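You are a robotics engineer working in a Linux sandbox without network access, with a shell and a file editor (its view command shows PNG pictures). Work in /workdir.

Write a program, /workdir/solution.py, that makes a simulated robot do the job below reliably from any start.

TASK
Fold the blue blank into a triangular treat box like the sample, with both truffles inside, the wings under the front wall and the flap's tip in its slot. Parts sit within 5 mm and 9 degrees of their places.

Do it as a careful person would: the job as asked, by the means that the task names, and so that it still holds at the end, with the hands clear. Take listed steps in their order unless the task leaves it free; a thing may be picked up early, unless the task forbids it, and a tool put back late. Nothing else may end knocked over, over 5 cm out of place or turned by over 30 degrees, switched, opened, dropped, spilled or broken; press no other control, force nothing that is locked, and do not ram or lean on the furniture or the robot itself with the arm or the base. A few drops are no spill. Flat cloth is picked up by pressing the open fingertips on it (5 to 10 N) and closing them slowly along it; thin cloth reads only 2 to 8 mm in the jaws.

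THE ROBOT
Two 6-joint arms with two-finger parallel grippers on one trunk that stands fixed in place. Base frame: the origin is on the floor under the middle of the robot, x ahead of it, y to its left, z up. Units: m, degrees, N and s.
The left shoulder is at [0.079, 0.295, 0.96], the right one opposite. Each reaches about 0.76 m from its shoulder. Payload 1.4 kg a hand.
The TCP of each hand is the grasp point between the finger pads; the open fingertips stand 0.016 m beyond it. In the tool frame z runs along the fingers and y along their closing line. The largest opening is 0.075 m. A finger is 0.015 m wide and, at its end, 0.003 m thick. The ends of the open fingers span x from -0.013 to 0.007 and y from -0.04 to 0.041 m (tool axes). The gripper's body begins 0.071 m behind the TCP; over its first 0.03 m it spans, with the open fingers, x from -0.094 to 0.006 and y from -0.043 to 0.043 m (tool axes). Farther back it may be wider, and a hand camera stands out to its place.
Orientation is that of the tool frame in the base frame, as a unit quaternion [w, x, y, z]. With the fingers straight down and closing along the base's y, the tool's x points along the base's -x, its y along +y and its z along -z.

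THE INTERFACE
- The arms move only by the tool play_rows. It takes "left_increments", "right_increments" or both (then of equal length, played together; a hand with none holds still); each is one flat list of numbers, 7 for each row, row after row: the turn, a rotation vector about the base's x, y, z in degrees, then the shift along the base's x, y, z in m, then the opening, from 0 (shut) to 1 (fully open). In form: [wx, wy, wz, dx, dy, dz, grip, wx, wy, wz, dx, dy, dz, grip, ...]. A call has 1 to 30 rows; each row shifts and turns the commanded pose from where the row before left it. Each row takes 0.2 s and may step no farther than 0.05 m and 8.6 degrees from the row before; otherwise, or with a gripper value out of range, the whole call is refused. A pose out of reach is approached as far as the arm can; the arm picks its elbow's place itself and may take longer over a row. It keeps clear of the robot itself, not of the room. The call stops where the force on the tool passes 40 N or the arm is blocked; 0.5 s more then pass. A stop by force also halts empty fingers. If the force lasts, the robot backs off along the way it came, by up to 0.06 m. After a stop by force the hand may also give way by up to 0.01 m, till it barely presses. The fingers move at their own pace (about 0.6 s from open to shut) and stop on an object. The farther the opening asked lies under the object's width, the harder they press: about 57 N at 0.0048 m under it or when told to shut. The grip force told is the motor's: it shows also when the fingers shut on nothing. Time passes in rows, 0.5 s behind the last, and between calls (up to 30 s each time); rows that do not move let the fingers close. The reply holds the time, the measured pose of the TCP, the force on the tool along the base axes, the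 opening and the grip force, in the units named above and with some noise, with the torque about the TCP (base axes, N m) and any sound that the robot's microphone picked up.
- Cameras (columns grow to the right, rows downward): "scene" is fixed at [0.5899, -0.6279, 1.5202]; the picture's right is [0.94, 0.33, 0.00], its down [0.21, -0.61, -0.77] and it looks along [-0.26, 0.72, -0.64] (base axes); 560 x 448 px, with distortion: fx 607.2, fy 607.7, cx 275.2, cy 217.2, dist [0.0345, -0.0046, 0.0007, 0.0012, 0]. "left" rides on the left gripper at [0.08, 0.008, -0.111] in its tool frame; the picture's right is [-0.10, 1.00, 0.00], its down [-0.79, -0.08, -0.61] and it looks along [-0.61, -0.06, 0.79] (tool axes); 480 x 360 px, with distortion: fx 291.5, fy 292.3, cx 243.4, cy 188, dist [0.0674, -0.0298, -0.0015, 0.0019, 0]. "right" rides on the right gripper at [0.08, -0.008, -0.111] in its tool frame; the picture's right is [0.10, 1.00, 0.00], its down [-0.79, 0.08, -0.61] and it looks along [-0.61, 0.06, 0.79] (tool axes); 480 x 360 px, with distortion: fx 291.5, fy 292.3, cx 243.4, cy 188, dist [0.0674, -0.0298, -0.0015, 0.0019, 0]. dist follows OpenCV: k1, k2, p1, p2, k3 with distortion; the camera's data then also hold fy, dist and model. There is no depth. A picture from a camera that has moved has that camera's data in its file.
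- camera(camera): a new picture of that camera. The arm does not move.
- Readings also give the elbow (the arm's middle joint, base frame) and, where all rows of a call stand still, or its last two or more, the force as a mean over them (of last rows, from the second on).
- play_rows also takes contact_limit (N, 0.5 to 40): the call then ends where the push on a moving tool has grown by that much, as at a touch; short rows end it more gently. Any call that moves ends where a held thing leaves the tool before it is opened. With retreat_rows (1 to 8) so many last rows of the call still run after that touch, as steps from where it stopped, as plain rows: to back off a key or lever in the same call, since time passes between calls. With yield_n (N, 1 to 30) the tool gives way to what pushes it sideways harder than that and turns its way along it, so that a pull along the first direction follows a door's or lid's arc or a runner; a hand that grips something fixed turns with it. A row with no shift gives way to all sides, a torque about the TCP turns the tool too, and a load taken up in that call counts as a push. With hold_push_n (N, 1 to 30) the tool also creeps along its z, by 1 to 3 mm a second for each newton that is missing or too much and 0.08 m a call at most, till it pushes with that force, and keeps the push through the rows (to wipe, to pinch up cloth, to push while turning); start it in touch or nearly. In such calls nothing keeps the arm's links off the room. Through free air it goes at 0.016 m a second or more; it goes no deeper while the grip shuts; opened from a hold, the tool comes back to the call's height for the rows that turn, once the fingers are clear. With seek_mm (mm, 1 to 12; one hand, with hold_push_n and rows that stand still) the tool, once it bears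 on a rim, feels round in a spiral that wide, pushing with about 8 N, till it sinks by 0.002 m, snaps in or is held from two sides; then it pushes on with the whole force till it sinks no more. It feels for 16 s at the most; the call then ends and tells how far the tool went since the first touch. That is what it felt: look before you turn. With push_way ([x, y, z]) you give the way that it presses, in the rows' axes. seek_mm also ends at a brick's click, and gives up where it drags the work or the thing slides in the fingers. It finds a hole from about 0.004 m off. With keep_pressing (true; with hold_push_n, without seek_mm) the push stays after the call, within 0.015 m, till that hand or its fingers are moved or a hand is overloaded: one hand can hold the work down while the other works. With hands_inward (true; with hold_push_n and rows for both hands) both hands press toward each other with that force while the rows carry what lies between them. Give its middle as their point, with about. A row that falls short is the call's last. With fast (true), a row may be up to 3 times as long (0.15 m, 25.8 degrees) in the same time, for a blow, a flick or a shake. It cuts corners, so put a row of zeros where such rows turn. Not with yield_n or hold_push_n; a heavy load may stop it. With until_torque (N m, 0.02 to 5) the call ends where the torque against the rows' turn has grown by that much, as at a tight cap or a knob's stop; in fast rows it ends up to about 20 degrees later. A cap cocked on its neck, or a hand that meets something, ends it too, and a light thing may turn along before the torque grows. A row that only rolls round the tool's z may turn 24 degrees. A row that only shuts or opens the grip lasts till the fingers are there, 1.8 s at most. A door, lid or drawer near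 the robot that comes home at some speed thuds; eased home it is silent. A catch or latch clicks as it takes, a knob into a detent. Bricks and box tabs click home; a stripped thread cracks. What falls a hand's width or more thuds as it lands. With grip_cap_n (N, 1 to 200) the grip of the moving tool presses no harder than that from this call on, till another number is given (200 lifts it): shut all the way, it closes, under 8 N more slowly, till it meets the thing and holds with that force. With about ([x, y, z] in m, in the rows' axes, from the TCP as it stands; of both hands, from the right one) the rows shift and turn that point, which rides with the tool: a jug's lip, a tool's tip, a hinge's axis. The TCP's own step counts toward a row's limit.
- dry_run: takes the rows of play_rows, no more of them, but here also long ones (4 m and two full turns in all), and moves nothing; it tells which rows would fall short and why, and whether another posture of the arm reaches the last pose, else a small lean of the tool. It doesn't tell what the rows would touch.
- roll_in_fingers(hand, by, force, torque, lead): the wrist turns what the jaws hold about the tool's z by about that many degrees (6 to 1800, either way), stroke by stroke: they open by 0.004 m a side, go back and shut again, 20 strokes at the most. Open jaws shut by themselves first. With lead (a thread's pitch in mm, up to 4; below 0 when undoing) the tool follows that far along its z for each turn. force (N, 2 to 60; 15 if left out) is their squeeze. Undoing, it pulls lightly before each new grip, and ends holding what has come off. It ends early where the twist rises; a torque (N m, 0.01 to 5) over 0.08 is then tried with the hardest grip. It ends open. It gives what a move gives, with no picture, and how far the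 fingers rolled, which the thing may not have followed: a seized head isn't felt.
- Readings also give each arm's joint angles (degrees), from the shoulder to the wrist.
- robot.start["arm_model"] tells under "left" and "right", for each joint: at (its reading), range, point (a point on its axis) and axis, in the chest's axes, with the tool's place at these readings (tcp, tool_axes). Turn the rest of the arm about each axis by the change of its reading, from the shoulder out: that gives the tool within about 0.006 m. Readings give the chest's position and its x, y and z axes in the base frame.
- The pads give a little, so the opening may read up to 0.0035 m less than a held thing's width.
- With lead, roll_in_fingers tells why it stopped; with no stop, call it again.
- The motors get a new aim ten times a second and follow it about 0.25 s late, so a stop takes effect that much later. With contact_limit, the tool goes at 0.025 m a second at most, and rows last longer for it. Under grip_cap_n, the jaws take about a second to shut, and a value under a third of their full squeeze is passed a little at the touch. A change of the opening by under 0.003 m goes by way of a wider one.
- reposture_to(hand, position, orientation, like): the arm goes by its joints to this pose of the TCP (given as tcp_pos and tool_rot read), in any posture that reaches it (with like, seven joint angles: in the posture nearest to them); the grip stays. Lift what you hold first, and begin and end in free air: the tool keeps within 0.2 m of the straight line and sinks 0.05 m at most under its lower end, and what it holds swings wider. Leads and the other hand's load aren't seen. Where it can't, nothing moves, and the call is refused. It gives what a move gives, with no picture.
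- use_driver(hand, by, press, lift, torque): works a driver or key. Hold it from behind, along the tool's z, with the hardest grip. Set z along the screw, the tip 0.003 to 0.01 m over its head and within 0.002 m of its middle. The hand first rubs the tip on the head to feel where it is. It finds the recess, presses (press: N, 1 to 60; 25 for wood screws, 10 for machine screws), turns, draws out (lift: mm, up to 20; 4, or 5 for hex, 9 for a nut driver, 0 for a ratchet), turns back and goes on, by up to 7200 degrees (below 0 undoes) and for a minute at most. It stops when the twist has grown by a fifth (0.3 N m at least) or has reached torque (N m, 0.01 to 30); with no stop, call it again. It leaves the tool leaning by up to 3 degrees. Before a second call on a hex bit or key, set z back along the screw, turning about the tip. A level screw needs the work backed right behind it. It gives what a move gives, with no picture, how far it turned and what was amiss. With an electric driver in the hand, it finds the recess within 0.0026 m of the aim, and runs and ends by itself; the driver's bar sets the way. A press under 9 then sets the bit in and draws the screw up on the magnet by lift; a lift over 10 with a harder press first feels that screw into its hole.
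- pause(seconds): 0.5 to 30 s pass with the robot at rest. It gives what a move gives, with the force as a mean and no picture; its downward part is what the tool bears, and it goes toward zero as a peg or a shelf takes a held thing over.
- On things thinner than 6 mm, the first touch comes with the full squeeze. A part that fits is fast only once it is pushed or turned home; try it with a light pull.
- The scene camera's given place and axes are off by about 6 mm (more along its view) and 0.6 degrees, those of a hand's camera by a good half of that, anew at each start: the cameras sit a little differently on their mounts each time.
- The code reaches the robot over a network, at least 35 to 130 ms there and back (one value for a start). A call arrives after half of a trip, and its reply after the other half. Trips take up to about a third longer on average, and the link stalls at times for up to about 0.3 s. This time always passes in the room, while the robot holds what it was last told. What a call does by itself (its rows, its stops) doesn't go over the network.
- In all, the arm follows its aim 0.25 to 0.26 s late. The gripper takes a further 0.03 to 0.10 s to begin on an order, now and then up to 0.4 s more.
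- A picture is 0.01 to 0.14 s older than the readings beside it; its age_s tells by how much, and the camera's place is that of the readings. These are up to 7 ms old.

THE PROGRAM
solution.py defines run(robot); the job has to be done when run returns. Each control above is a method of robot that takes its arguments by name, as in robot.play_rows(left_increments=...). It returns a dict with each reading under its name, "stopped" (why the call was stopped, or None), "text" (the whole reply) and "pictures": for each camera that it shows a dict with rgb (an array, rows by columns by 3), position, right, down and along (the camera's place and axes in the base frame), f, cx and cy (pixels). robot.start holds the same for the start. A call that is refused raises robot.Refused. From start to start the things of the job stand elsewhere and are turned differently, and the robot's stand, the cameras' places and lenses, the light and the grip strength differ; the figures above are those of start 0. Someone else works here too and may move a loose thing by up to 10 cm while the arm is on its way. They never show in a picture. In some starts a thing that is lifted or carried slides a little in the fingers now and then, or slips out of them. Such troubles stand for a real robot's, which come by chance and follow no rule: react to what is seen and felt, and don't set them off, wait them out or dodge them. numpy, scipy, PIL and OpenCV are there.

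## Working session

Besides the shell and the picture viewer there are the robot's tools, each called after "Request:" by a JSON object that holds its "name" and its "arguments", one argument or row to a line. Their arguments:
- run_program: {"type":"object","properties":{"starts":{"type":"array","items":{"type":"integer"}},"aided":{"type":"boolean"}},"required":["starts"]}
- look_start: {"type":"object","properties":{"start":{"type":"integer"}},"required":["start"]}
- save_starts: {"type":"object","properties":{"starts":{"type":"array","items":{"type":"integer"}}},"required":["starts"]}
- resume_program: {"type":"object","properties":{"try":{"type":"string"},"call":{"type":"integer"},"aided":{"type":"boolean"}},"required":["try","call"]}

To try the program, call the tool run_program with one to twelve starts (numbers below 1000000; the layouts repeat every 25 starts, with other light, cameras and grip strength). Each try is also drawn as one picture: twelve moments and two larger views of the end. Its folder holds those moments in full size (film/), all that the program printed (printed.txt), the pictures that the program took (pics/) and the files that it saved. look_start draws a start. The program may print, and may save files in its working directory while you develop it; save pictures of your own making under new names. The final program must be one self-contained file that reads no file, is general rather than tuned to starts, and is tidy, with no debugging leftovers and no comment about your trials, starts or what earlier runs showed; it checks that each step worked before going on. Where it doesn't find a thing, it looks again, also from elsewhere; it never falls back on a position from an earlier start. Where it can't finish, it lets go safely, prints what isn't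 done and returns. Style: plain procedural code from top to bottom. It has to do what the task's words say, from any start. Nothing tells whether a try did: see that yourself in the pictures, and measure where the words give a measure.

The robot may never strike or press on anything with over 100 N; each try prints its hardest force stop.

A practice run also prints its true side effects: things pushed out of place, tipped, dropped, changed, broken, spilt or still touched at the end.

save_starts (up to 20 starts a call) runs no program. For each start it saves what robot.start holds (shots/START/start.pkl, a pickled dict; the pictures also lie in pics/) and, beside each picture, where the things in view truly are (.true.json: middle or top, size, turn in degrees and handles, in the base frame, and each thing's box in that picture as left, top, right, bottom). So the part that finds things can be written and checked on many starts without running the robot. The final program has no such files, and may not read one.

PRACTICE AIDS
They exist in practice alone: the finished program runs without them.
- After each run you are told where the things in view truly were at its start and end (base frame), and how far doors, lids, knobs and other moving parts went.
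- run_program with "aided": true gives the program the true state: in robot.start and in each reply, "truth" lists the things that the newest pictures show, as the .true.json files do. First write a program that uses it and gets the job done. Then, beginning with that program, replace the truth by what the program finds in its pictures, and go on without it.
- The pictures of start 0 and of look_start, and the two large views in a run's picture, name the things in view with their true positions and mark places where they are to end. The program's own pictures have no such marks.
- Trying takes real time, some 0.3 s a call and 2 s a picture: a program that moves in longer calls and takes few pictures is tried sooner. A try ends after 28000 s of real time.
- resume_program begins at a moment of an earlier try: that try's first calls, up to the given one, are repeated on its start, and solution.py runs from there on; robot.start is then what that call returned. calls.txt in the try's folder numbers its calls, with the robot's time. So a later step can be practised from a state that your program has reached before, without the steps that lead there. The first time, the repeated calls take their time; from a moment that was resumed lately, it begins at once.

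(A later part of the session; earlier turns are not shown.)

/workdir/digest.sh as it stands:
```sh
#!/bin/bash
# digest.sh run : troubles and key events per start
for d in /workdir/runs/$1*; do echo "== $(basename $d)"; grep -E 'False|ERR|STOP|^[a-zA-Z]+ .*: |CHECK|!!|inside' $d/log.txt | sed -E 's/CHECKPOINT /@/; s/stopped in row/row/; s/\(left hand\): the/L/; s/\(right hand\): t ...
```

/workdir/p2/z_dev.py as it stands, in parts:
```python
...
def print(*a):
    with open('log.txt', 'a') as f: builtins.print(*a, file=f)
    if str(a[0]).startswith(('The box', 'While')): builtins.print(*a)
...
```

Request:
{"name": "run_program", "arguments": {
  "starts": [5,6,7,9,11,12],
  "aided": true
}}

```text
start 5: the program ran to its end; ended at 901 s after 565 calls; force stops 0; side effects: none; picture: runs/076_start5/film.png
truly, at the start (base frame, m): blue box blank middle [0.482, 0.144, 0.751], turned 26.0 degrees; gold truffle middle [0.488, -0.099, 0.764], turned -72.0 degrees; gold truffle middle [0.505, -0.145, 0.764], turned 37.0 degrees; blue box blank left end middle [0.42, 0.114, 0.751], turned to 0.0 degrees (shut 90.0, open 0.0); blue box blank left wing middle [0.42, 0.084, 0.751], turned to 0.0 degrees (shut 90.0, open 0.0); blue box blank flap middle [0.427, 0.255, 0.751], turned to 0.0 degrees (shut 120.0, open 0.0); blue box blank back middle [0.451, 0.208, 0.751], turned to 0.0 degrees (shut 120.0, open 0.0); blue box blank tip middle [0.414, 0.283, 0.751], turned to 0.0 degrees (shut 90.0, open 0.0); ruler middle [0.47, -0.53, 0.751], turned -10.0 degrees; blue box blank front middle [0.513, 0.082, 0.751], turned to 0.0 degrees (shut 120.0, open 0.0); blue box blank right end middle [0.544, 0.175, 0.751], turned to 0.0 degrees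 (shut 90.0, open 0.0); blue box blank right wing middle [0.568, 0.157, 0.751], turned to 0.0 degrees (shut 90.0, open 0.0); truffle dish middle [0.497, -0.127, 0.754], turned -72.0 degrees; finished sample box middle [0.533, 0.46, 0.782], turned -71.0 degrees
truly, at the end (base frame, m): blue box blank middle [0.461, 0.142, 0.751], turned -25.0 degrees; gold truffle middle [0.42, -0.067, 0.76], turned -143.0 degrees; gold truffle middle [0.47, 0.138, 0.761], turned 168.0 degrees; blue box blank tip middle [0.504, 0.234, 0.846], turned to 95.0 degrees (shut 90.0, open 0.0); blue box blank flap middle [0.498, 0.222, 0.822], turned to -2.2 degrees (shut 120.0, open 0.0); ruler middle [0.47, -0.53, 0.751], turned -10.0 degrees; blue box blank back middle [0.485, 0.193, 0.78], turned to 53.8 degrees (shut 120.0, open 0.0); blue box blank left end middle [0.416, 0.164, 0.77], turned to 93.3 degrees (shut 90.0, open 0.0); blue box blank left wing middle [0.418, 0.142, 0.778], turned to 81.8 degrees (shut 90.0, open 0.0); blue box blank right wing middle [0.488, 0.108, 0.779], turned to 75.9 degrees (shut 90.0, open 0.0); blue box blank right end middle [0.506, 0.122, 0.77], turned to 91.4 degrees (shut 90.0, open 0.0); blue box blank front middle [0.433, 0.085, 0.768], turned to 31.5 degrees (shut 120.0, open 0.0); truffle dish middle [0.497, -0.127, 0.754], turned -72.0 degrees; kitchen scale tare button middle [0.654, -0.565, 0.769], slid to -0.0 (shut 0.0, open 0.002)
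truly, parts that move: blue box blank left end turns from 90 (shut) to 0 (open) degrees: 0 at the start, 0 to 166.3 on the way, 93.3 at the end; blue box blank left wing turns from 90 (shut) to 0 (open) degrees: 0 at the start, -3.5 to 152.3 on the way, 81.8 at the end; blue box blank flap turns from 120 (shut) to 0 (open) degrees: 0 at the start, -14 to 13.9 on the way, -2.2 at the end; blue box blank back turns from 120 (shut) to 0 (open) degrees: 0 at the start, 0 to 106.5 on the way, 53.8 at the end; blue box blank tip turns from 90 (shut) to 0 (open) degrees: 0 at the start, 0 to 172 on the way, 95 at the end; blue box blank front turns from 120 (shut) to 0 (open) degrees: 0 at the start, 0 to 65.8 on the way, 31.5 at the end; blue box blank right end turns from 90 (shut) to 0 (open) degrees: 0 at the start, 0 to 166.2 on the way, 91.4 at the end; blue box blank right wing turns from 90 (shut) to 0 (open) degrees: 0 at the start, -3.4 to 142.6 on the way, 75.9 at the end
The box is not finished; stopped while putting the truffles in: it did not work in 8 tries.

start 6: the program ran to its end; ended at 765 s after 497 calls; force stops 0; side effects: none; picture: runs/076_start6/film.png
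truly, at the start (base frame, m): blue box blank middle [0.539, 0.097, 0.751], turned -16.0 degrees; gold truffle middle [0.489, -0.094, 0.764], turned -87.0 degrees; gold truffle middle [0.492, -0.152, 0.764], turned -87.0 degrees; blue box blank left wing middle [0.452, 0.094, 0.751], turned to 0.0 degrees (shut 90.0, open 0.0); blue box blank left end middle [0.472, 0.116, 0.751], turned to 0.0 degrees (shut 90.0, open 0.0); truffle dish middle [0.49, -0.123, 0.754], turned -87.0 degrees; blue box blank back middle [0.558, 0.166, 0.751], turned to 0.0 degrees (shut 120.0, open 0.0); blue box blank flap middle [0.572, 0.217, 0.751], turned to 0.0 degrees (shut 120.0, open 0.0); blue box blank front middle [0.52, 0.031, 0.751], turned to 0.0 degrees (shut 120.0, open 0.0); blue box blank tip middle [0.58, 0.247, 0.751], turned to 0.0 degrees (shut 90.0, open 0.0); blue box blank right end middle [0.606, 0.079, 0.751], turned to 0.0 degrees (shut 90.0, open 0.0); blue box blank right wing middle [0.611, 0.05, 0.751], turned to 0.0 degrees (shut 90.0, open 0.0); finished sample box middle [0.562, 0.46, 0.782], turned -88.0 degrees; ruler middle [0.47, -0.53, 0.751], turned -10.0 degrees; base of the mint box middle [0.723, 0.143, 0.774], turned to -0.0 degrees (shut 0.0, open 19.0); front of the mint box middle [0.746, 0.121, 0.78], turned to -0.0 degrees (shut 0.0, open 19.0)
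truly, at the end (base frame, m): ruler middle [0.47, -0.53, 0.751], turned -10.0 degrees; finished sample box middle [0.562, 0.46, 0.782], turned -88.0 degrees; blue box blank left end middle [0.467, 0.123, 0.77], turned to 93.3 degrees (shut 90.0, open 0.0); truffle dish middle [0.49, -0.123, 0.754], turned -87.0 degrees; blue box blank back middle [0.517, 0.113, 0.782], turned to 120.5 degrees (shut 120.0, open 0.0); blue box blank flap middle [0.504, 0.09, 0.798], turned to 119.0 degrees (shut 120.0, open 0.0); kitchen scale tare button middle [0.654, -0.565, 0.769], slid to -0.0 (shut 0.0, open 0.002); blue box blank front middle [0.5, 0.083, 0.78], turned to 119.3 degrees (shut 120.0, open 0.0); blue box blank right end middle [0.552, 0.074, 0.77], turned to 92.7 degrees (shut 90.0, open 0.0)
truly, parts that move: blue box blank left wing turns from 90 (shut) to 0 (open) degrees: 0 at the start, -7.9 to 157.6 on the way, 87 at the end; blue box blank left end turns from 90 (shut) to 0 (open) degrees: 0 at the start, 0 to 167.3 on the way, 93.3 at the end; blue box blank back turns from 120 (shut) to 0 (open) degrees: 0 at the start, 0 to 120.6 on the way, 120.5 at the end; blue box blank flap turns from 120 (shut) to 0 (open) degrees: 0 at the start, -11.5 to 119 on the way, 119 at the end; blue box blank front turns from 120 (shut) to 0 (open) degrees: 0 at the start, 0 to 120.3 on the way, 119.3 at the end; blue box blank tip turns from 90 (shut) to 0 (open) degrees: 0 at the start, 0 to 172 on the way, 96.4 at the end; blue box blank right end turns from 90 (shut) to 0 (open) degrees: 0 at the start, 0 to 166.9 on the way, 92.7 at the end; blue box blank right wing turns from 90 (shut) to 0 (open) degrees: 0 at the start, -5.9 to 112 on the way, 87.2 at the end
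The box is shut with both truffles inside.

start 7: the program ran to its end; ended at 759 s after 488 calls; force stops 0; side effects: none; picture: runs/076_start7/film.png
truly, at the start (base frame, m): blue box blank middle [0.49, 0.087, 0.751], turned 3.0 degrees; gold truffle middle [0.416, -0.135, 0.764], turned 67.0 degrees; gold truffle middle [0.408, -0.181, 0.764], turned -84.0 degrees; blue box blank left end middle [0.421, 0.084, 0.751], turned to 0.0 degrees (shut 90.0, open 0.0); blue box blank left wing middle [0.409, 0.057, 0.751], turned to 0.0 degrees (shut 90.0, open 0.0); blue box blank back middle [0.487, 0.158, 0.751], turned to 0.0 degrees (shut 120.0, open 0.0); truffle dish middle [0.405, -0.152, 0.754], turned -84.0 degrees; blue box blank flap middle [0.485, 0.211, 0.751], turned to 0.0 degrees (shut 120.0, open 0.0); blue box blank tip middle [0.483, 0.243, 0.751], turned to 0.0 degrees (shut 90.0, open 0.0); blue box blank front middle [0.494, 0.018, 0.751], turned to 0.0 degrees (shut 120.0, open 0.0); blue box blank right end middle [0.56, 0.091, 0.751], turned to 0.0 degrees (shut 90.0, open 0.0); blue box blank right wing middle [0.574, 0.065, 0.751], turned to 0.0 degrees (shut 90.0, open 0.0); finished sample box middle [0.511, 0.417, 0.782], turned -90.0 degrees; base of the mint box middle [0.673, 0.093, 0.774], turned to -0.0 degrees (shut 0.0, open 19.0); right side of the mint box middle [0.677, 0.058, 0.766], turned to 0.0 degrees (shut 0.0, open 19.0); front of the mint box middle [0.696, 0.071, 0.78], turned to -0.0 degrees (shut 0.0, open 19.0)
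truly, at the end (base frame, m): blue box blank middle [0.477, 0.093, 0.751], turned -28.0 degrees; ruler middle [0.42, -0.58, 0.751], turned -10.0 degrees; truffle dish middle [0.405, -0.152, 0.754], turned -84.0 degrees; blue box blank left end middle [0.434, 0.116, 0.77], turned to 92.8 degrees (shut 90.0, open 0.0); blue box blank back middle [0.485, 0.108, 0.782], turned to 120.6 degrees (shut 120.0, open 0.0); blue box blank flap middle [0.472, 0.084, 0.798], turned to 119.7 degrees (shut 120.0, open 0.0); kitchen scale tare button middle [0.604, -0.615, 0.769], slid to -0.0 (shut 0.0, open 0.002); blue box blank front middle [0.469, 0.077, 0.78], turned to 119.5 degrees (shut 120.0, open 0.0); strip of glue dots on the roll middle [0.702, -0.34, 0.763], turned to -0.0 degrees (shut 45.0, open -60.0); blue box blank right end middle [0.521, 0.071, 0.77], turned to 91.5 degrees (shut 90.0, open 0.0); kitchen scale middle [0.69, -0.56, 0.759], turned -90.0 degrees
truly, parts that move: blue box blank left end turns from 90 (shut) to 0 (open) degrees: 0 at the start, 0 to 167.1 on the way, 92.8 at the end; blue box blank left wing turns from 90 (shut) to 0 (open) degrees: 0 at the start, -7.5 to 154.1 on the way, 87.2 at the end; blue box blank back turns from 120 (shut) to 0 (open) degrees: 0 at the start, 0 to 120.6 on the way, 120.6 at the end; blue box blank flap turns from 120 (shut) to 0 (open) degrees: 0 at the start, -11.3 to 119.7 on the way, 119.7 at the end; blue box blank tip turns from 90 (shut) to 0 (open) degrees: 0 at the start, 0 to 172 on the way, 96.8 at the end; blue box blank front turns from 120 (shut) to 0 (open) degrees: 0 at the start, 0 to 120.4 on the way, 119.5 at the end; blue box blank right end turns from 90 (shut) to 0 (open) degrees: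 0 at the start, 0 to 163.9 on the way, 91.5 at the end; blue box blank right wing turns from 90 (shut) to 0 (open) degrees: 0 at the start, -2.8 to 154.6 on the way, 87.9 at the end
The box is shut with both truffles inside.

start 9: the program ran to its end; ended at 1143 s after 717 calls; force stops 0; side effects: none; picture: runs/076_start9/film.png
truly, at the start (base frame, m): blue box blank middle [0.522, 0.007, 0.751], turned 32.0 degrees; gold truffle middle [0.514, -0.209, 0.764], turned -79.0 degrees; gold truffle middle [0.53, -0.276, 0.764], turned -43.0 degrees; finished sample box middle [0.545, 0.324, 0.782], turned -102.0 degrees; ruler middle [0.52, -0.63, 0.751], turned -10.0 degrees; blue box blank tip middle [0.44, 0.139, 0.751], turned to 0.0 degrees (shut 90.0, open 0.0); blue box blank flap middle [0.457, 0.113, 0.751], turned to 0.0 degrees (shut 120.0, open 0.0); truffle dish middle [0.52, -0.238, 0.754], turned -79.0 degrees
truly, at the end (base frame, m): blue box blank middle [0.487, 0.018, 0.751], turned -34.0 degrees; truffle dish middle [0.52, -0.238, 0.754], turned -79.0 degrees; ruler middle [0.52, -0.63, 0.751], turned -10.0 degrees; blue box blank left end middle [0.446, 0.046, 0.77], turned to 93.0 degrees (shut 90.0, open 0.0); blue box blank back middle [0.496, 0.032, 0.782], turned to 120.6 degrees (shut 120.0, open 0.0)
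truly, parts that move: blue box blank tip turns from 90 (shut) to 0 (open) degrees: 0 at the start, 0 to 172 on the way, 94.2 at the end; blue box blank flap turns from 120 (shut) to 0 (open) degrees: 0 at the start, -15.5 to 119.7 on the way, 119.7 at the end; blue box blank left wing turns from 90 (shut) to 0 (open) degrees: 0 at the start, -5.8 to 155.9 on the way, 87.1 at the end; blue box blank left end turns from 90 (shut) to 0 (open) degrees: 0 at the start, 0 to 166.8 on the way, 93 at the end; blue box blank back turns from 120 (shut) to 0 (open) degrees: 0 at the start, 0 to 120.6 on the way, 120.6 at the end; blue box blank right end turns from 90 (shut) to 0 (open) degrees: 0 at the start, 0 to 166 on the way, 88.7 at the end; blue box blank front turns from 120 (shut) to 0 (open) degrees: 0 at the start, 0 to 120.4 on the way, 119.4 at the end; blue box blank right wing turns from 90 (shut) to 0 (open) degrees: 0 at the start, -1.5 to 150.9 on the way, 89.2 at the end
The box is shut with both truffles inside.

start 11: the program ran to its end; ended at 794 s after 520 calls; force stops 0; side effects: none; picture: runs/076_start11/film.png
truly, at the start (base frame, m): blue box blank middle [0.51, 0.149, 0.751], turned 18.0 degrees; gold truffle middle [0.486, -0.022, 0.764], turned -22.0 degrees; gold truffle middle [0.437, -0.085, 0.764], turned -115.0 degrees; ruler middle [0.47, -0.48, 0.751], turned -10.0 degrees; finished sample box middle [0.523, 0.482, 0.782], turned -105.0 degrees; blue box blank tip middle [0.462, 0.297, 0.751], turned to 0.0 degrees (shut 90.0, open 0.0); blue box blank flap middle [0.472, 0.267, 0.751], turned to 0.0 degrees (shut 120.0, open 0.0); blue box blank back middle [0.488, 0.217, 0.751], turned to 0.0 degrees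 (shut 120.0, open 0.0)
truly, at the end (base frame, m): blue box blank middle [0.493, 0.152, 0.751], turned -24.0 degrees; ruler middle [0.47, -0.48, 0.751], turned -10.0 degrees; finished sample box middle [0.523, 0.482, 0.782], turned -105.0 degrees; blue box blank left end middle [0.448, 0.172, 0.77], turned to 93.7 degrees (shut 90.0, open 0.0); blue box blank back middle [0.499, 0.167, 0.782], turned to 120.5 degrees (shut 120.0, open 0.0); blue box blank flap middle [0.488, 0.142, 0.798], turned to 117.4 degrees (shut 120.0, open 0.0); blue box blank front middle [0.485, 0.135, 0.78], turned to 119.3 degrees (shut 120.0, open 0.0); kitchen scale tare button middle [0.654, -0.515, 0.769], slid to -0.0 (shut 0.0, open 0.002); long blue card offcut middle [0.661, 0.471, 0.75], its own corners [[0.635, 0.523, 0.75], [0.66, 0.432, 0.75], [0.686, 0.456, 0.75], [0.686, 0.456, 0.75]], 100% lying open; blue card snippet middle [0.659, -0.289, 0.75], turned 160.0 degrees; blue box blank right end middle [0.538, 0.133, 0.77], turned to 91.3 degrees (shut 90.0, open 0.0); truffle dish middle [0.449, -0.059, 0.754], turned -115.0 degrees; blue card snippet middle [0.686, -0.266, 0.75], turned -125.0 degrees; kitchen scale middle [0.74, -0.46, 0.759], turned -90.0 degrees
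truly, parts that move: blue box blank tip turns from 90 (shut) to 0 (open) degrees: 0 at the start, 0 to 172 on the way, 94.9 at the end; blue box blank flap turns from 120 (shut) to 0 (open) degrees: 0 at the start, -30 to 117.4 on the way, 117.4 at the end; blue box blank back turns from 120 (shut) to 0 (open) degrees: 0 at the start, 0 to 120.6 on the way, 120.5 at the end; blue box blank left end turns from 90 (shut) to 0 (open) degrees: 0 at the start, -0.1 to 166.3 on the way, 93.7 at the end; blue box blank right end turns from 90 (shut) to 0 (open) degrees: 0 at the start, 0 to 166.2 on the way, 91.3 at the end; blue box blank front turns from 120 (shut) to 0 (open) degrees: 0 at the start, 0 to 120.4 on the way, 119.3 at the end; blue box blank left wing turns from 90 (shut) to 0 (open) degrees: 0 at the start, -3.8 to 155.4 on the way, 86.7 at the end; blue box blank right wing turns from 90 (shut) to 0 (open) degrees: 0 at the start, -3.5 to 146.8 on the way, 87.9 at the end
The box is shut with both truffles inside.

start 12: the program ran to its end; ended at 876 s after 546 calls; force stops 1, the hardest at 40 N; side effects: none; picture: runs/076_start12/film.png
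truly, at the start (base frame, m): blue box blank middle [0.557, 0.214, 0.751], turned 14.0 degrees; gold truffle middle [0.557, -0.045, 0.764], turned -100.0 degrees; gold truffle middle [0.53, -0.094, 0.764], turned -56.0 degrees; ruler middle [0.52, -0.48, 0.751], turned -10.0 degrees; blue box blank tip middle [0.52, 0.365, 0.751], turned to 0.0 degrees (shut 90.0, open 0.0); finished sample box middle [0.6, 0.492, 0.782], turned -80.0 degrees; blue box blank flap middle [0.528, 0.335, 0.751], turned to 0.0 degrees (shut 120.0, open 0.0); blue box blank back middle [0.54, 0.283, 0.751], turned to 0.0 degrees (shut 120.0, open 0.0)
truly, at the end (base frame, m): blue box blank middle [0.491, 0.183, 0.751], turned -29.0 degrees; ruler middle [0.52, -0.48, 0.751], turned -10.0 degrees; blue box blank left end middle [0.448, 0.207, 0.77], turned to 93.0 degrees (shut 90.0, open 0.0); blue box blank back middle [0.499, 0.198, 0.782], turned to 120.6 degrees (shut 120.0, open 0.0); blue box blank flap middle [0.486, 0.174, 0.798], turned to 119.9 degrees (shut 120.0, open 0.0); finished sample box middle [0.6, 0.492, 0.782], turned -80.0 degrees; blue box blank front middle [0.482, 0.167, 0.78], turned to 119.4 degrees (shut 120.0, open 0.0); blue box blank right end middle [0.534, 0.16, 0.77], turned to 92.9 degrees (shut 90.0, open 0.0); kitchen scale tare button middle [0.704, -0.515, 0.769], slid to -0.0 (shut 0.0, open 0.002); truffle dish middle [0.553, -0.077, 0.754], turned -99.0 degrees
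truly, parts that move: blue box blank tip turns from 90 (shut) to 0 (open) degrees: 0 at the start, 0 to 172 on the way, 97.3 at the end; blue box blank flap turns from 120 (shut) to 0 (open) degrees: 0 at the start, -26.3 to 119.9 on the way, 119.9 at the end; blue box blank back turns from 120 (shut) to 0 (open) degrees: 0 at the start, 0 to 120.6 on the way, 120.6 at the end; blue box blank left end turns from 90 (shut) to 0 (open) degrees: 0 at the start, 0 to 167.4 on the way, 93 at the end; blue box blank front turns from 120 (shut) to 0 (open) degrees: 0 at the start, 0 to 119.4 on the way, 119.4 at the end; blue box blank left wing turns from 90 (shut) to 0 (open) degrees: 0 at the start, -9 to 157.4 on the way, 87.1 at the end; blue box blank right end turns from 90 (shut) to 0 (open) degrees: 0 at the start, 0 to 166.3 on the way, 92.9 at the end; blue box blank right wing turns from 90 (shut) to 0 (open) degrees: 0 at the start, -3.6 to 149.4 on the way, 87.1 at the end
The box is shut with both truffles inside.
```

```bash
cd /workdir; ./digest.sh 076 130 | cut -c1-230; sed -n '/CHECKPOINT back/,$p' runs/076_start5/log.txt | cut -c1-200 | head -40
```

```text
== 076_start11
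@found 9 
Ll 95 True 86/95 b1.9 [473 156 77] T 480 151 76 Lend=75 ERR Lend+6 @ends 181 @wings 244 @raised 278 @tip 346 @front 364 
Ll 412 True 165/172 b2.4 [469 140 -26] T 481 142 -26 back=53 flap=-12 tip=95 ERR flap+10 @back 412 
Lr 432 True 130/147 b3.3 [470 140 -26] T 481 142 -26 ERR flap+10 
Lr 445 True 156/179 b1.3 x2 [470 140 -26] T 485 144 -24 ERR flap+9 
 inside [([13.7, 0.1, 11. ])] 0 
Lr 465 True 124/135 b1.4 [471 142 -25] T 485 144 -24 ERR flap+9 
Lr 478 True 172/181 b1.3 [471 143 -25] T 485 144 -24 ERR flap+9 
 inside [([13.3, 0. , 11. ]), ([-12.1, 10.1, 11. ])] 0 @filled 478 
Lr 481 True 140/150 b1.7 [471 142 -25] T 485 144 -24 ERR flap+8 
Ll 484 True 81/99 b1.6 x2 [471 143 -24] T 485 144 -24 ERR flap+7 
 !! 507 heard: click 
Ll 518 True 57/69 b1.7 x2 [477 152 -24] T 493 152 -24 ERR front-21 flap+9 
The box is shut with both truffles inside. 
== 076_start12
@found 9 
 STOP 54 row 2 L force on the tool passed its limit a 0.0398 0.0 
folding the ends: row 2 L force on the tool passed its limit at 40 N (the readings are from after the stop)  
Ll 113 True 90/113 b1.8 x2 [523 192 56] T 516 186 56 Lend=75 ERR Lend+9 @ends 186 @wings 250 @raised 284 @tip 369 @front 387 
Ll 435 True 157/158 b2.4 [480 173 -28] T 476 179 -27 back=53 flap=-10 tip=97 ERR flap+8 @back 435 
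Lr 458 True 134/153 b3.4 [480 172 -28] T 476 179 -27 ERR flap+8 
Lr 468 True 162/180 b1.4 [480 172 -27] T 477 180 -26 ERR flap+7 
 inside [([ 8.1, -2.6, 11. ])] 0 
Lr 489 True 168/183 b1.4 [480 173 -27] T 477 180 -26 ERR flap+7 
Lr 499 True 162/182 b1.3 [480 173 -27] T 477 180 -26 ERR flap+7 
 inside [([ 7.5, 4.6, 11. ]), ([-15. , -8. , 19.5])] 1 @filled 499 
Lr 502 True 132/146 b1.4 [480 173 -27] T 477 180 -26 ERR flap+6 
Ll 505 True 96/107 b1.6 [480 173 -27] T 477 180 -26 ERR flap+5 
 !! 536 heard: click 
Ll 544 True 48/62 b1.8 x2 [491 177 -30] T 491 183 -29 ERR front-26 
The box is shut with both truffles inside. 
== 076_start5
@found 9 
Ll 60 True 87/102 b1.7 [459 108 56] T 473 106 56 Lend=75 ERR Lend+6 
 !! 75 left hand out of reach, approached as far as the arm can: row 1 (row 1: the arm can't take that pose from this posture; sho 
folding the ends: short of its aim @ends 150 
Ll 166 True 127/132 b2.0 [469 152 122] T 480 148 122 ERR flap-5 
Ll 168 True 95/103 b1.8 [468 153 122] T 480 148 122 ERR flap-5 
Ll 183 True 100/100 b2.2 [458 155 116] T 471 153 116 Rend=92 Rwing=76 ERR flap-5 
Ll 185 True 128/129 b2.1 [458 155 116] T 471 153 116 ERR flap-5 
Ll 187 True 89/89 b1.2 [457 155 116] T 471 153 116 ERR flap-5 
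Ll 197 True 83/96 b2.1 [473 155 11] T 489 143 14 ERR flap-5 Lend+12 
Ll 199 True 132/136 b7.9 x2 [473 147 14] T 489 143 14 ERR flap-5 Lend+12 
Ll 201 True 68/85 b2.8 [474 148 14] T 489 143 14 ERR flap-5 Lend+11 
folding the left wing: the fingers missed the left wing 
Ll 213 True 131/132 b2.5 [471 146 12] T 488 143 14 ERR Lend+22 
Ll 215 True 100/105 b2.5 x2 [474 145 12] T 488 143 14 ERR flap-4 
Ll 232 True 93/97 b2.3 [472 148 10] T 487 144 11 Lend=93 Lwing=82 ERR Lend-4 
Ll 234 True 122/125 b2.5 [472 147 10] T 487 144 11 ERR flap-4 Lwing-11 @wings 234 
Ll 236 True 77/80 b1.6 [472 147 10] T 487 144 11 ERR flap-4 Lwing-11 
Ll 247 True 83/104 b1.8 [440 149 -30] T 450 140 -26 Lend=94 ERR flap-4 Lend+9 Lwing-11 
Ll 249 True 194/194 b8.0 x2 [431 142 -26] T 450 140 -26 ERR Lend+9 Lwing-12 @raised 266 @tip 328 @front 345 @back 395 
 STOP 415 row 7 R held thing left the tool; the comma 0.0749 0.0 
putting the truffles in: row 7 R held thing left the tool  
 inside [] 0 
 inside [([ 9.2, -1.2, 11. ])] 0 
 STOP 467 row 4 R held thing left the tool; the comma 0.0749 0.0 
putting the truffles in: row 4 R held thing left the tool  
 inside [([ 9.5, -1.8, 11. ])] 0 
putting the truffles in: the truffle is not where it was 
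 inside [([ 9.6, -1.3, 11. ])] 0 
 STOP 498 row 4 R held thing left the tool; the comma 0.0749 0.1 
putting the truffles in: row 4 R held thing left the tool  
 inside [([ 9.6, -1.9, 11. ])] 0 
 STOP 517 row 4 R held thing left the tool; the comma 0.0749 0.2 
putting the truffles in: row 4 R held thing left the tool  
 inside [([ 9.4, -1.2, 11. ])] 0 
 STOP 537 row 5 R held thing left the tool; the comma 0.0749 0.0 
putting the truffles in: row 5 R held thing left the tool  
 inside [([ 9.9, -1.5, 11. ])] 0 
 STOP 558 row 9 R held thing left the tool; the comma 0.0749 0.2 
putting the truffles in: row 9 R held thing left the tool  
 inside [([10.1, -1.4, 11. ])] 0 
The box is not finished; stopped while putting the truffles in: it did not work in 8 tries. 
== 076_start6
@found 9 
 STOP 52 row 2 L held thing left the tool 0.0517 3.1 
 STOP 82 row 2 L held thing left the tool 0.0623 0.0 @ends 173 
Ll 205 True 110/117 b2.0 x2 [478 98 106] T 491 97 106 front=1 Rend=93 Lend=91 Rwing=59 ERR Rwing+17 
Ll 207 True 130/133 b2.0 [477 97 106] T 491 97 106 ERR Rwing+16 
Ll 209 True 75/81 b1.3 [477 98 106] T 491 97 106 ERR Rwing+15 
Ll 221 True 89/94 b2.1 [491 99 9] T 504 96 9 ERR Rwing+14 @wings 240 @raised 272 @tip 341 @front 359 @back 391 
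 inside [([10. , -0.4, 11. ])] 0 
 inside [([12.1, -1.7, 11. ]), ([-8.5, 8.8, 11. ])] 0 @filled 453 
 !! 485 heard: click 
Ll 495 True 57/66 b1.8 x2 [493 105 -29] T 509 98 -30 ERR front-17 flap+4 
The box is shut with both truffles inside. 
== 076_start7
@found 9 @ends 156 
Ll 216 True 144/144 b1.8 [496 81 1] T 483 76 1 ERR Lwing-11 @wings 216 
Ll 218 True 78/82 b1.5 [496 81 1] T 483 76 1 ERR Lwing-10 
Ll 230 True 93/97 b1.5 [466 85 -26] T 451 79 -26 ERR Lwing-10 
Ll 232 True 189/191 b1.8 [465 84 -26] T 451 79 -26 ERR Lwing-10 
Ll 234 True 134/134 b1.3 [465 84 -26] T 451 79 -26 ERR Lwing-9 
Ll 247 True 115/118 b0.9 [466 82 -18] T 455 81 -17 back=23 Lend=93 ERR Lwing-9 
Ll 249 True 150/153 b1.7 [467 82 -18] T 455 81 -17 ERR Lwing-9 @raised 249 
Ll 251 True 106/106 b3.0 [466 82 -18] T 455 81 -17 ERR Lwing-9 
Ll 268 True 81/82 b2.9 [460 79 -18] T 450 75 -18 tip=68 ERR Lwing-9 
Ll 269 True 97/97 b1.1 [459 79 -18] T 450 75 -18 ERR Lwing-9 
Ll 271 True 153/157 b2.0 [460 79 -18] T 450 75 -18 ERR Lwing-9 
Ll 273 True 72/73 b2.1 [459 79 -18] T 450 75 -18 ERR Lwing-9 
Ll 275 True 106/106 b1.3 [460 79 -18] T 450 75 -18 ERR Lwing-9 
Ll 287 True 79/81 b1.3 [462 82 -18] T 451 82 -19 tip=98 ERR Lwing-9 
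Ll 288 True 84/84 b1.4 [461 83 -18] T 451 82 -19 ERR Lwing-9 
Ll 290 True 140/145 b2.2 [461 85 -20] T 451 82 -19 ERR Lwing-10 
Ll 292 True 69/72 b1.8 [461 85 -19] T 451 82 -19 ERR Lwing-10 
Ll 298 True 46/47 b1.0 [461 85 -19] T 451 82 -19 ERR Lwing-10 
Ll 313 True 66/69 b1.4 [456 83 -20] T 448 81 -19 ERR Lwing-10 
Ll 314 True 62/65 b1.7 [456 83 -20] T 448 81 -19 ERR Lwing-9 
Ll 316 True 150/154 b2.7 [456 83 -20] T 448 81 -19 ERR Lwing-10 @tip 316 
Ll 318 True 81/84 b1.8 [456 83 -20] T 448 81 -19 ERR Lwing-9 @front 332 
Lr 351 False [472 82 -26] T 462 82 -25  @back 382 
 inside [([13.8, -1.6, 11. ])] 0 
 inside [([14.5, 0.3, 11. ]), ([-8.6, 4.4, 11. ])] 0 @filled 445 
 !! 476 heard: click 
Ll 486 True 52/66 b1.7 x2 [485 91 -28] T 477 93 -28 ERR front-18 flap+7 
The box is shut with both truffles inside. 
== 076_start9
@found 9 
 STOP 158 row 8 L arm was blocked (hand on something o 0.0492 0.1 
folding the ends: row 8 L arm was blocked (hand on something outside)  
folding the ends: the fingers missed the right end @ends 345 
Ll 361 True 153/155 b2.0 [464 11 107] T 473 18 109 ERR flap-4 
Ll 363 True 117/117 b2.0 [464 11 107] T 473 18 109 ERR flap-4 
Ll 378 True 106/117 b7.9 x2 [448 15 94] T 456 23 95 front=1 Rend=92 Lend=90 Rwing=57 ERR flap-4 Rwing+24 
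Ll 380 True 134/141 b2.5 x2 [447 16 94] T 456 23 95 ERR flap-15 Rwing+12 
Ll 382 True 75/80 b1.5 [448 16 94] T 456 23 95 ERR Rwing+11 
Ll 394 True 92/95 b1.3 [460 13 106] T 468 20 108 ERR Rwing+9 
Ll 396 True 140/143 b1.8 [459 14 106] T 468 20 108 ERR flap-4 
Ll 398 True 114/116 b1.4 [459 14 106] T 468 20 108 ERR flap-4 
Ll 413 True 105/105 b1.4 [454 18 105] T 463 25 107 Rend=90 Rwing=81 ERR flap-5 
Ll 415 True 137/137 b2.1 [453 19 106] T 463 25 107 ERR flap-5 
Ll 417 True 79/80 b1.3 [453 19 106] T 463 25 107 ERR flap-5 
Ll 429 True 93/95 b2.1 [460 12 -1] T 467 15 0 ERR flap-5 
Ll 431 True 135/135 b2.0 [459 12 -1] T 467 15 0 ERR flap-5 
Ll 433 True 84/87 b1.5 [459 13 -1] T 467 15 0 ERR flap-5 
Ll 446 True 120/121 b1.9 [454 15 -14] T 462 17 -13 Lend=94 Lwing=84 ERR flap-4 
Ll 448 True 145/145 b1.9 [454 15 -14] T 462 17 -13 ERR flap-4 @wings 448 
Ll 477 True 104/105 b0.8 [456 3 -27] T 465 9 -25 back=22 flap=1 Lend=89 ERR flap-4 @raised 479 @tip 548 
Ll 564 True 112/113 b1.1 [457 3 -34] T 470 8 -31 front=19 Lend=94 ERR Lwing+15 
Ll 566 True 158/158 b2.5 [457 3 -34] T 470 8 -31 ERR Lwing+15 
Ll 568 True 100/104 b1.8 [457 3 -34] T 470 8 -31 ERR Lwing+15 
Ll 582 True 108/109 b1.1 [461 5 -34] T 472 8 -32 front=25 Lend=94 ERR Lwing+15 
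Ll 584 True 132/132 b2.3 [460 5 -34] T 472 8 -32 ERR Lwing+15 @front 584 
Lr 587 True 145/145 b34.1 x2 [461 6 -34] T 472 8 -32 ERR Lwing+15 
Lr 589 True 155/155 b1.8 [463 8 -33] T 472 8 -32 ERR tip+11 Lwing+14 
Lr 591 True 127/127 b1.6 [463 7 -33] T 472 8 -32 ERR tip+10 Lwing+14 
Lr 593 True 115/116 b2.6 [462 5 -33] T 472 8 -32 ERR tip+10 Lwing+14 
Ll 602 True 84/87 b2.0 [462 5 -33] T 474 10 -32 ERR tip+10 Lwing+14 
Ll 616 True 210/210 b2.6 [464 8 -33] T 475 11 -32 back=54 flap=-3 tip=94 ERR Lwing+14 @back 616 
Lr 633 True 149/170 b3.3 x2 [465 7 -33] T 475 11 -32 ERR Lwing+14 
Lr 642 True 164/166 b0.9 [465 7 -33] T 475 13 -33 ERR Lwing+11 
 inside [([ 9.2, -2.5, 11. ])] 0 
Lr 659 True 132/155 b1.0 x2 [466 8 -33] T 475 13 -33 ERR Lwing+10 
Lr 671 True 150/150 b0.7 [466 8 -33] T 475 13 -33 ERR Lwing+10 
 inside [([-9.5, -4.6, 11. ]), ([10.5, -1.9, 11. ])] 0 @filled 671 
Lr 674 True 129/135 b2.1 [466 8 -33] T 475 13 -33 ERR Lwing+10 
Ll 677 True 102/105 b1.6 [466 8 -33] T 475 13 -33 ERR Lwing+10 
 !! 707 heard: click 
Ll 715 True 69/74 b1.8 [475 13 -35] T 487 18 -34 ERR front-15 flap+6 
The box is shut with both truffles inside. 
CHECKPOINT back 395
   into ((15, -8), (28, 0, -105)) -3.14280656840537
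   truffle [475.1 -97.2 764. ] [array([474.4, -98.1, 764. ])] (9, 0, 0) [array([488., -99., 764.]), array([ 505., -145.,  764.])]
   truffle [474.4 -98.1 764. ] [array([475. , -97.9, 764. ])] (9, 0, 0) [array([488., -99., 764.]), array([ 505., -145.,  764.])]
  around 411 w 38.8 f 0.2 F [0.7 0.3 1. ] tip [ 129.1 -213.7    7.9] T 458 141 -25 
  gripped 413 w 24.5 f 2.7 F [-1.4  0.4  0.9] tip [ 130.8 -211.9    7.5] T 458 141 -25 
   STOP 415 stopped in row 7 (right hand): the held thing left the tool; the comma 0.0749 0.0
putting the truffles in: the arm was stopped in row 7 (right hand): the held thing left the tool; the commanded pose is now the measured one
Lr 418 True 182/182 b3.6  j [-3.4  2.1  0.7] [448 146 -25] T 458 141 -25  
   inside [] 0
   into ((15, -8), (28, 0, -105)) -3.3367951457046274
   truffle [ 494.7 -139.4  764. ] [array([ 492.6, -141.7,  764. ])] (9, 0, 0) [array([477., -19., 760.]), array([ 505., -145.,  764.])]
   truffle [ 492.6 -141.7  764. ] [array([ 491.6, -140.2,  764. ])] (9, 0, 0) [array([477., -19., 760.]), array([ 505., -145.,  764.])]
  around 432 w 38.8 f 0.1 F [-2.9 -1.9 -0.8] tip [ 158.8 -243.5    8.4] T 458 141 -25 
  gripped 434 w 24.1 f 6.4 F [-1.4 -1.5 -0.1] tip [ 157.8 -244.6    8.7] T 458 141 -25 
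Lr 438 True 156/175 b1.8 x2 j [ 2.3 -1.5  1.1] [448 147 -25] T 458 141 -25  
  over 444 w 24.1 f 6.4 F [-2.4 -2.3 -1.1] tip [10.9 -8.6 31.1] T 458 141 -25 
  down 446 w 24.1 f 5.8 F [-3.6 -5.2  2. ] tip [19.5 -5.3 15.7] T 461 142 -25 
  released 448 w 32.2 f 0.1 F [-6.  -5.7  2.1] tip [19.4 -6.1 13. ] T 461 142 -25 
Lr 451 True 179/180 b1.4  j [-2.2 -0.8  0. ] [448 148 -25] T 461 142 -25  
   inside [array([ 9.2, -1.2, 11. ])] 0
   into ((-15, -2), (28, 0, 60)) -5.757808589313987
   truffle [462.7 -18.1 764. ] [array([459.6, -15.9, 764. ])] (13, 0, 0) [array([477., -19., 760.]), array([470., 138., 761.])]
   truffle [459.6 -15.9 764. ] [array([458.6, -16.5, 764. ])] (13, 0, 0) [array([477., -19., 760.]), array([470., 138., 761.])]
  around 464 w 38.8 f 0.1 F [-5.8 -4.3  1.2] tip [  77.3 -146.7    7.1] T 461 142 -25 
  gripped 466 w 21.7 f 5.1 F [-2.2 -1.8  3.5] tip [  76.8 -146.7    8. ] T 461 142 -25 
   STOP 467 stopped in row 4 (right hand): the held thing left the tool; the comma 0.0749 0.0
putting the truffles in: the arm was stopped in row 4 (right hand): the held thing left the tool; the commanded pose is now the measured one
Lr 472 True 179/180 b0.9  j [-0.4 -0.5 -0. ] [449 148 -25] T 461 142 -25  
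   inside [array([ 9.5, -1.8, 11. ])] 0
   into ((-15, -2), (28, 0, 60)) -5.453378879397629
   truffle [462.9 -16.5 764. ] [] (13, 0, 0) [array([416., -62., 760.]), array([470., 138., 761.])]
putting the truffles in: the truffle is not where it was
Lr 481 True 166/167 b1.2  j [ 2.2 -0.6 -0.2] [447 150 -25] T 461 142 -25  
   inside [array([ 9.6, -1.3, 11. ])] 0
   into ((-15, -2), (28, 0, 60)) -5.279841402187113
   truffle [407.2 -59.8 764. ] [array([402.9, -59.6, 764. ])] (9, 0, 0) [array([417., -62., 760.]), array([470., 138., 761.])]
   truffle [402.9 -59.6 764. ] [array([401.3, -59.2, 764. ])] (9, 0, 0) [array([417., -62., 760.]), array([470., 138., 761.])]
  around 495 w 38.8 f 0.1 F [0.5 0.4 0.6] tip [  45.3 -210.3    8.8] T 461 142 -25 
  gripped 497 w 23.4 f 1.2 F [ 0.6 -0.8  1.5] tip [  45.2 -210.2    8.9] T 461 142 -25 
```

```bash
cd /workdir; grep -h leaned runs/076*/log.txt | awk '{print ($6>1?"ok":"fail")}' | sort | uniq -c; for s in 5 6 7 9 11 12; do echo -n "$s: "; grep -h leaned runs/076_start$s/log.txt | awk '{printf "%s ", ($6>1?"ok":"x")}'; echo; done; sed -n '/CHECKPOINT found/,/CHECKPOINT ends/p' runs/076_start9/log.txt | grep -E "caught|leaned|STOP" | cut -c1-125 | head -40; awk '$1>=50 && $1<=56' runs/076_start12/forces.txt;  awk '$1>=153 && $1<=159' runs/076_start9/forces.txt; cat runs/076*/forces.txt | python -c "
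import sys,re,numpy as np
F=[(np.linalg.norm([float(x) for x in re.findall(r'F \[(.*?)\]',l)[0].split()]),l) for l in sys.stdin]
F.sort(reverse=True); [print('%.0f'%f,l.strip()) for f,l in F[:12]]"
```

```text
     15 fail
     10 ok
5: ok ok 
6: x ok x ok 
7: x ok ok 
9: ok x x x x x x x x x 
11: x ok x ok 
12: x ok 
  caught 29 w 59.1 f 4.5 F [ 0.2 -0.3 15.6] tip [31.6 -3.6 -2.6] 
  leaned 31 w 53.4 f 6.4 F [-4.8 -0.7 20.8] tip [18.8 -1.7 18.3] T 484 -24 40 Lend=54
  caught 44 w 55.7 f 5.0 F [-4.8  2.8 22.8] tip [26.2  3.3 -4.8] 
  leaned 46 w 47.8 f 0.0 F [-0.4 -1.1 23.8] tip [11.3  3.8 14.3] T 491 -16 42 
  caught 60 w 53.4 f 3.4 F [ 2.7 -0.3 21.6] tip [25.9  6.1 -3.9] 
  leaned 62 w 47.6 f 0.1 F [-1.4 -0.1 23.6] tip [10.   5.7 14.5] T 494 -12 42 
  caught 77 w 57.7 f 5.1 F [-4.9  2.9 15.2] tip [27.6  1.6 -2.8] 
  leaned 79 w 48.3 f 0.1 F [ 0.2 -1.2 22.4] tip [ 9.7  1.7 14.7] T 495 -11 42 Rend=2
  caught 92 w 50.1 f 4.8 F [ 0.1 -0.8 21.6] tip [27.1  2.1 -4.1] 
  leaned 94 w 47.4 f 0.0 F [-1.7  0.6 22.9] tip [14.7  1.7 15.1] T 498 -8 42 
  caught 109 w 59.1 f 8.0 F [ 1.7 -1.5 18.2] tip [26.8  0.7 -2.6] 
  leaned 111 w 51.5 f 0.1 F [-2.6  0.7 23.6] tip [ 9.5  1.5 16.8] T 500 -7 42 Rend=2
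  caught 124 w 55.9 f 4.8 F [-4.3  1.5 22.9] tip [27.8  4.1 -3.6] 
  leaned 126 w 47.6 f 0.0 F [-1.8 -0.6 24.6] tip [11.1  4.4 14.4] T 503 -4 42 
  caught 140 w 52.0 f 3.6 F [ 1.3 -1.4 16.5] tip [28.2  3.5 -2.7] 
  leaned 142 w 47.1 f 0.0 F [-2.6 -1.4 25.1] tip [13.9  6.5 13.9] T 507 0 42 
  caught 157 w 54.7 f 3.3 F [-0.8 -0.4 15.9] tip [27.7  4.1 -2.9] 
   STOP 158 stopped in row 8 (left hand): the arm was blocked (hand on something o 0.0492 0.1
  caught 183 w 49.2 f 4.1 F [-1.4  0.3 18.4] tip [27.5  4.6 -3.1] 
  leaned 185 w 48.1 f 0.0 F [-3.8 -1.7 24.5] tip [15.1  5.5 15.1] T 488 -6 40 
  caught 198 w 57.3 f 4.4 F [-2.5  0.  22.9] tip [26.3  4.1 -3.6] 
  leaned 200 w 52.9 f 0.0 F [-0.1  0.2 23.6] tip [12.7  4.5 18.1] T 490 -2 40 Rend=11
51 l F [ 0.6 -0.7  1.9] q [ 28.9  59.4  59.1  32.3 109.5 -19.7] p [588.3  87.8 812.4] w 0.0401 
53 l F [-13.8   0.8  10.1] q [ 26.4  69.5  47.5  39.8 108.5 -13. ] p [592.1 105.  767.8] w 0.0401 
54 l F [ 1.6 -0.3  2.9] q [ 25.3  69.8  47.3  38.5 110.9 -12.9] p [602.1 119.7 769. ] w 0.0398 stopped in row 2 (left hand): the force 
55 l F [10.2 -4.2 -0.7] q [ 25.2  69.5  47.6  38.3 111.6 -13.1] p [603.3 122.3 771.9] w 0.0497 
56 l F [ 8.4 -4.8 -0.4] q [ 27.8  60.3  57.5  39.6 111.4 -10.6] p [570.3 107.9 804.7] w 0.0499 
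153 l F [-0.2 -0.7 -0.7] q [ 23.9  64.8  54.   38.8  79.1 -21.6] p [562.3  60.6 769.2] w 0.0639 
154 l F [-4.9  0.6 21.4] q [ 23.9  66.3  52.4  39.7  78.8 -21.9] p [562.   60.3 762.7] w 0.0639 
155 l F [ 3.9 -1.  19.1] q [ 24.1  65.5  54.   38.5  79.  -21.9] p [560.4  58.6 763.4] w 0.0639 
156 l F [ 0.9 -1.1 16.1] q [ 23.8  65.5  54.   38.4  78.9 -21.8] p [562.3  61.  763.7] w 0.0639 
157 l F [-0.8 -0.4 15.9] q [ 23.7  65.6  53.7  38.7  78.6 -21.8] p [561.9  60.9 763.7] w 0.0547 
158 l F [-0.4 -0.2  3.9] q [ 42.4  58.9  85.4  -8.  133.9 -37.7] p [544.6  39.3 781.8] w 0.0492 stopped in row 8 (left hand): the arm wa
159 l F [-1.8 -0.1  4.1] q [ 42.7  58.8  85.4  -8.5 135.  -38.1] p [545.1  38.9 785.7] w 0.0589 
28 94 l F [-3.6 -4.6 27.3] q [ 23.   56.4  87.8   9.8 136.  -29.9] p [549.1 238.9 769.9] w 0.0528
26 48 l F [-5.2  2.4 25.7] q [36.5 50.1 82.7 30.4 89.4 -2.6] p [438.3  20.  763.9] w 0.0558
25 25 l F [-6.3  2.3 24.6] q [ 36.3  41.9 101.   12.2  83.4 -11.4] p [419.5  23.2 761.4] w 0.0638
25 62 l F [-7.9  1.8 24.1] q [ 17.6  70.   43.1  59.3  84.5 -20.5] p [543.7 146.  764.5] w 0.064
25 47 l F [-2.9  1.4 25.2] q [36.3 50.1 82.8 30.3 89.3 -2.3] p [439.   21.7 763.6] w 0.0638
25 66 l F [-3.4 -0.4 25.1] q [ 36.5  60.1  79.2  17.2 141.8 -22.3] p [531.2 127.3 778.2] w 0.0536
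25 92 l F [-4.9  1.1 24.8] q [  4.2  66.1  51.3  55.   81.2 -28.2] p [558.  258.8 762.5] w 0.0648
25 141 l F [-2.6 -1.4 25.1] q [ 43.1  59.5  85.2  -5.4 133.5 -36.8] p [536.1  38.  772.3] w 0.0471
25 26 l F [-1.4  1.2 24.9] q [ 36.3  41.8 101.3  12.3  83.2 -11.4] p [417.8  23.8 760.2] w 0.064
25 181 l F [-5.4  2.8 24.2] q [ 26.9  67.5  49.   46.6  81.2 -21.7] p [538.   46.9 762.8] w 0.0639
25 184 l F [-3.8 -1.7 24.5] q [ 45.7  61.2  80.    4.8 137.8 -32.3] p [519.4  28.7 773.8] w 0.0481
25 125 l F [-1.8 -0.6 24.6] q [ 44.   62.1  76.6   7.2 135.6 -30.9] p [532.1  30.8 773.2] w 0.0476
```

```bash
cd /workdir; cat > lifts.py <<'E'
import sys,re,glob,numpy as np
for run in sys.argv[1:]:
  for d in sorted(glob.glob('runs/%s*'%run)):
    down=[];caught=[]
    Q={int(l.split()[0]):l for l in open(d+'/forces.txt')} if glob.glob(d+'/forces.txt') else {}
    for l in open(d+'/log.txt'):
        p=l.replace('[',' ').replace(']',' ').split()
        if not p: continue
        if p[0]=='down' and p[4]=='w': down.append((float(p[1]),float(p[2]),int(p[3]),p[-3:]))
        if p[0]=='caught': caught.append((p[3],p[5],p[-3:]))
        if p[0]=='leaned' and down:
            q=[float(x) for x in re.findall(r'q \[(.*?)\]',Q[down[-1][2]])[0].split()] if Q else [0]*6
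            print(d[5:].replace('_start','/'),p[1],'OK ' if float(p[5])>1 else ' x ',' '.join('%.1f:%.1f'%x[:2] for x in down),'|',' '.join(down[-1][3]),'|',' '.join('%s/%s'%c[:2] for c in caught),caught[-1][2][0],'| el %.0f tilt %.0f'%(q[2],180-sum(q[1:4])),' '.join(x for x in p if 'end=' in x)); down=[];caught=[]
E
python lifts.py 076; sed -n '200,345p' /dev/null; grep -n -A3 "leaned 200" runs/076_start9/log.txt | cut -c1-140
```

```text
076/11 26  x  -0.5:-0.4 -0.2:-0.2 | 29.4 -4.3 -1.8 | 49.4/3.3 30. | el 95 tilt 16 Lend=2
076/11 46 OK  -0.5:0.2 | 27.2 -2.7 -4. | 59.0/8.6 27. | el 70 tilt 9 Lend=54
076/11 62  x  -0.5:0.8 -1.1:0.0 | 28.8 3.1 -2.4 | 55.9/3.9 29.6 | el 78 tilt 9 Rend=2
076/11 78 OK  -0.5:0.2 | 28.3 4.2 -3.8 | 62.4/4.5 57.7/5.4 28.6 | el 78 tilt 9 Rend=57
076/12 41  x  -0.5:-0.6 -0.1:-0.1 | 25.6 -0.7 -1.5 | 61.9/5.6 25.9 | el 71 tilt 17 Lend=15
076/12 95 OK  -0.5:0.1 | 26.6 2.2 -1.9 | 53.0/4.7 29.6 | el 51 tilt 8 Rend=57
076/5 25 OK  -0.5:0.2 | 30. -0.6 -3.9 | 56.0/5.6 31.5 | el 72 tilt 10 Lend=55
076/5 40 OK  -0.5:0.2 | 27.3 5.7 -5.9 | 60.2/2.5 27.5 | el 64 tilt 9 Rend=56
076/6 36  x  -0.5:-0.4 -0.2:-0.0 | 28.4 -7.3 -4. | 54.7/3.8 28.1 | el 88 tilt 26 
076/6 51 OK  -0.5:-0.2 | 29.4 -4. -5. | 57.4/4.3 30.5 | el 88 tilt 27 Lend=56
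076/6 66  x  -0.5:-0.3 -0.3:0.6 -0.7:-0.2 | 27.4 3.9 -5.6 | 58.5/4.3 27.8 | el 46 tilt 17 
076/6 81 OK  -0.5:0.1 | 29.2 -0.6 -5.7 | 54.7/4.7 29.3 | el 42 tilt 17 Rend=58
076/7 30  x  -0.5:0.6 -1.0:0.5 -1.4:0.1 | 30.9 -7. -1.7 | 54.6/4.1 30.8 | el 101 tilt 25 Lend=2
076/7 50 OK  -0.5:-0.0 | 28. -0.8 -1.5 | 55.8/3.4 29.8 | el 83 tilt 17 Lend=58
076/7 67 OK  -0.5:-0.6 -0.0:0.7 -0.5:-0.2 | 28.8 1. -1.6 | 56.0/4.2 29.9 | el 44 tilt 8 Rend=58
076/9 31 OK  -0.5:0.9 -1.2:0.5 -1.5:0.4 -1.9:0.3 -2.1:0.1 | 30. -3.4 -2.8 | 59.1/4.5 31.6 | el 77 tilt 24 Lend=54
076/9 46  x  -0.5:-0.0 | 26.2 3.4 -4.8 | 55.7/5.0 26.2 | el 46 tilt 18 
076/9 62  x  -0.5:0.3 -0.7:-0.0 | 26.9 6.1 -3.7 | 53.4/3.4 25.9 | el 46 tilt 17 
076/9 79  x  -0.5:0.5 -0.9:0.3 -1.1:0.0 | 28.2 1.7 -2.8 | 57.7/5.1 27.6 | el 44 tilt 18 Rend=2
076/9 94  x  -0.5:0.2 | 26.7 2. -3.7 | 50.1/4.8 27.1 | el 45 tilt 18 
076/9 111  x  -0.5:0.6 -1.0:-0.5 -0.6:0.0 | 27.1 0.7 -2.6 | 59.1/8.0 26.8 | el 42 tilt 18 Rend=2
076/9 126  x  -0.5:-0.2 | 27.3 5. -4.3 | 55.9/4.8 27.8 | el 43 tilt 18 
076/9 142  x  -0.5:0.5 -0.9:0.1 | 28.7 4.3 -2.8 | 52.0/3.6 28.2 | el 55 tilt 22 
076/9 185  x  -0.5:-0.3 -0.3:0.5 -0.7:0.3 -0.5:-0.3 -0.3:-0.1 | 27.8 4.6 -3.2 | 54.7/3.3 49.2/4.1 27.5 | el 49 tilt 17 
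076/9 200  x  -0.5:-0.3 | 26.5 4.4 -3.6 | 57.3/4.4 26.3 | el 46 tilt 17 Rend=11
80:  leaned 200 w 52.9 f 0.0 F [-0.1  0.2 23.6] tip [12.7  4.5 18.1] T 490 -2 40 Rend=11
81-Ll 204 True 160/161 b1.5  j [-0.7 -2.8 -0.2] [483  -4  39] T 489 -4 40 Rend=14 
82-Ll 206 True 113/116 b2.5  j [ 1.3  0.4 -0.2] [483  -5  40] T 489 -4 40  
83-  around 212 w 21.4 f 0.1 F [ 6.8 -0.5 -0.3] tip [46.6 -1.8  9. ] T 489 -4 40 
```

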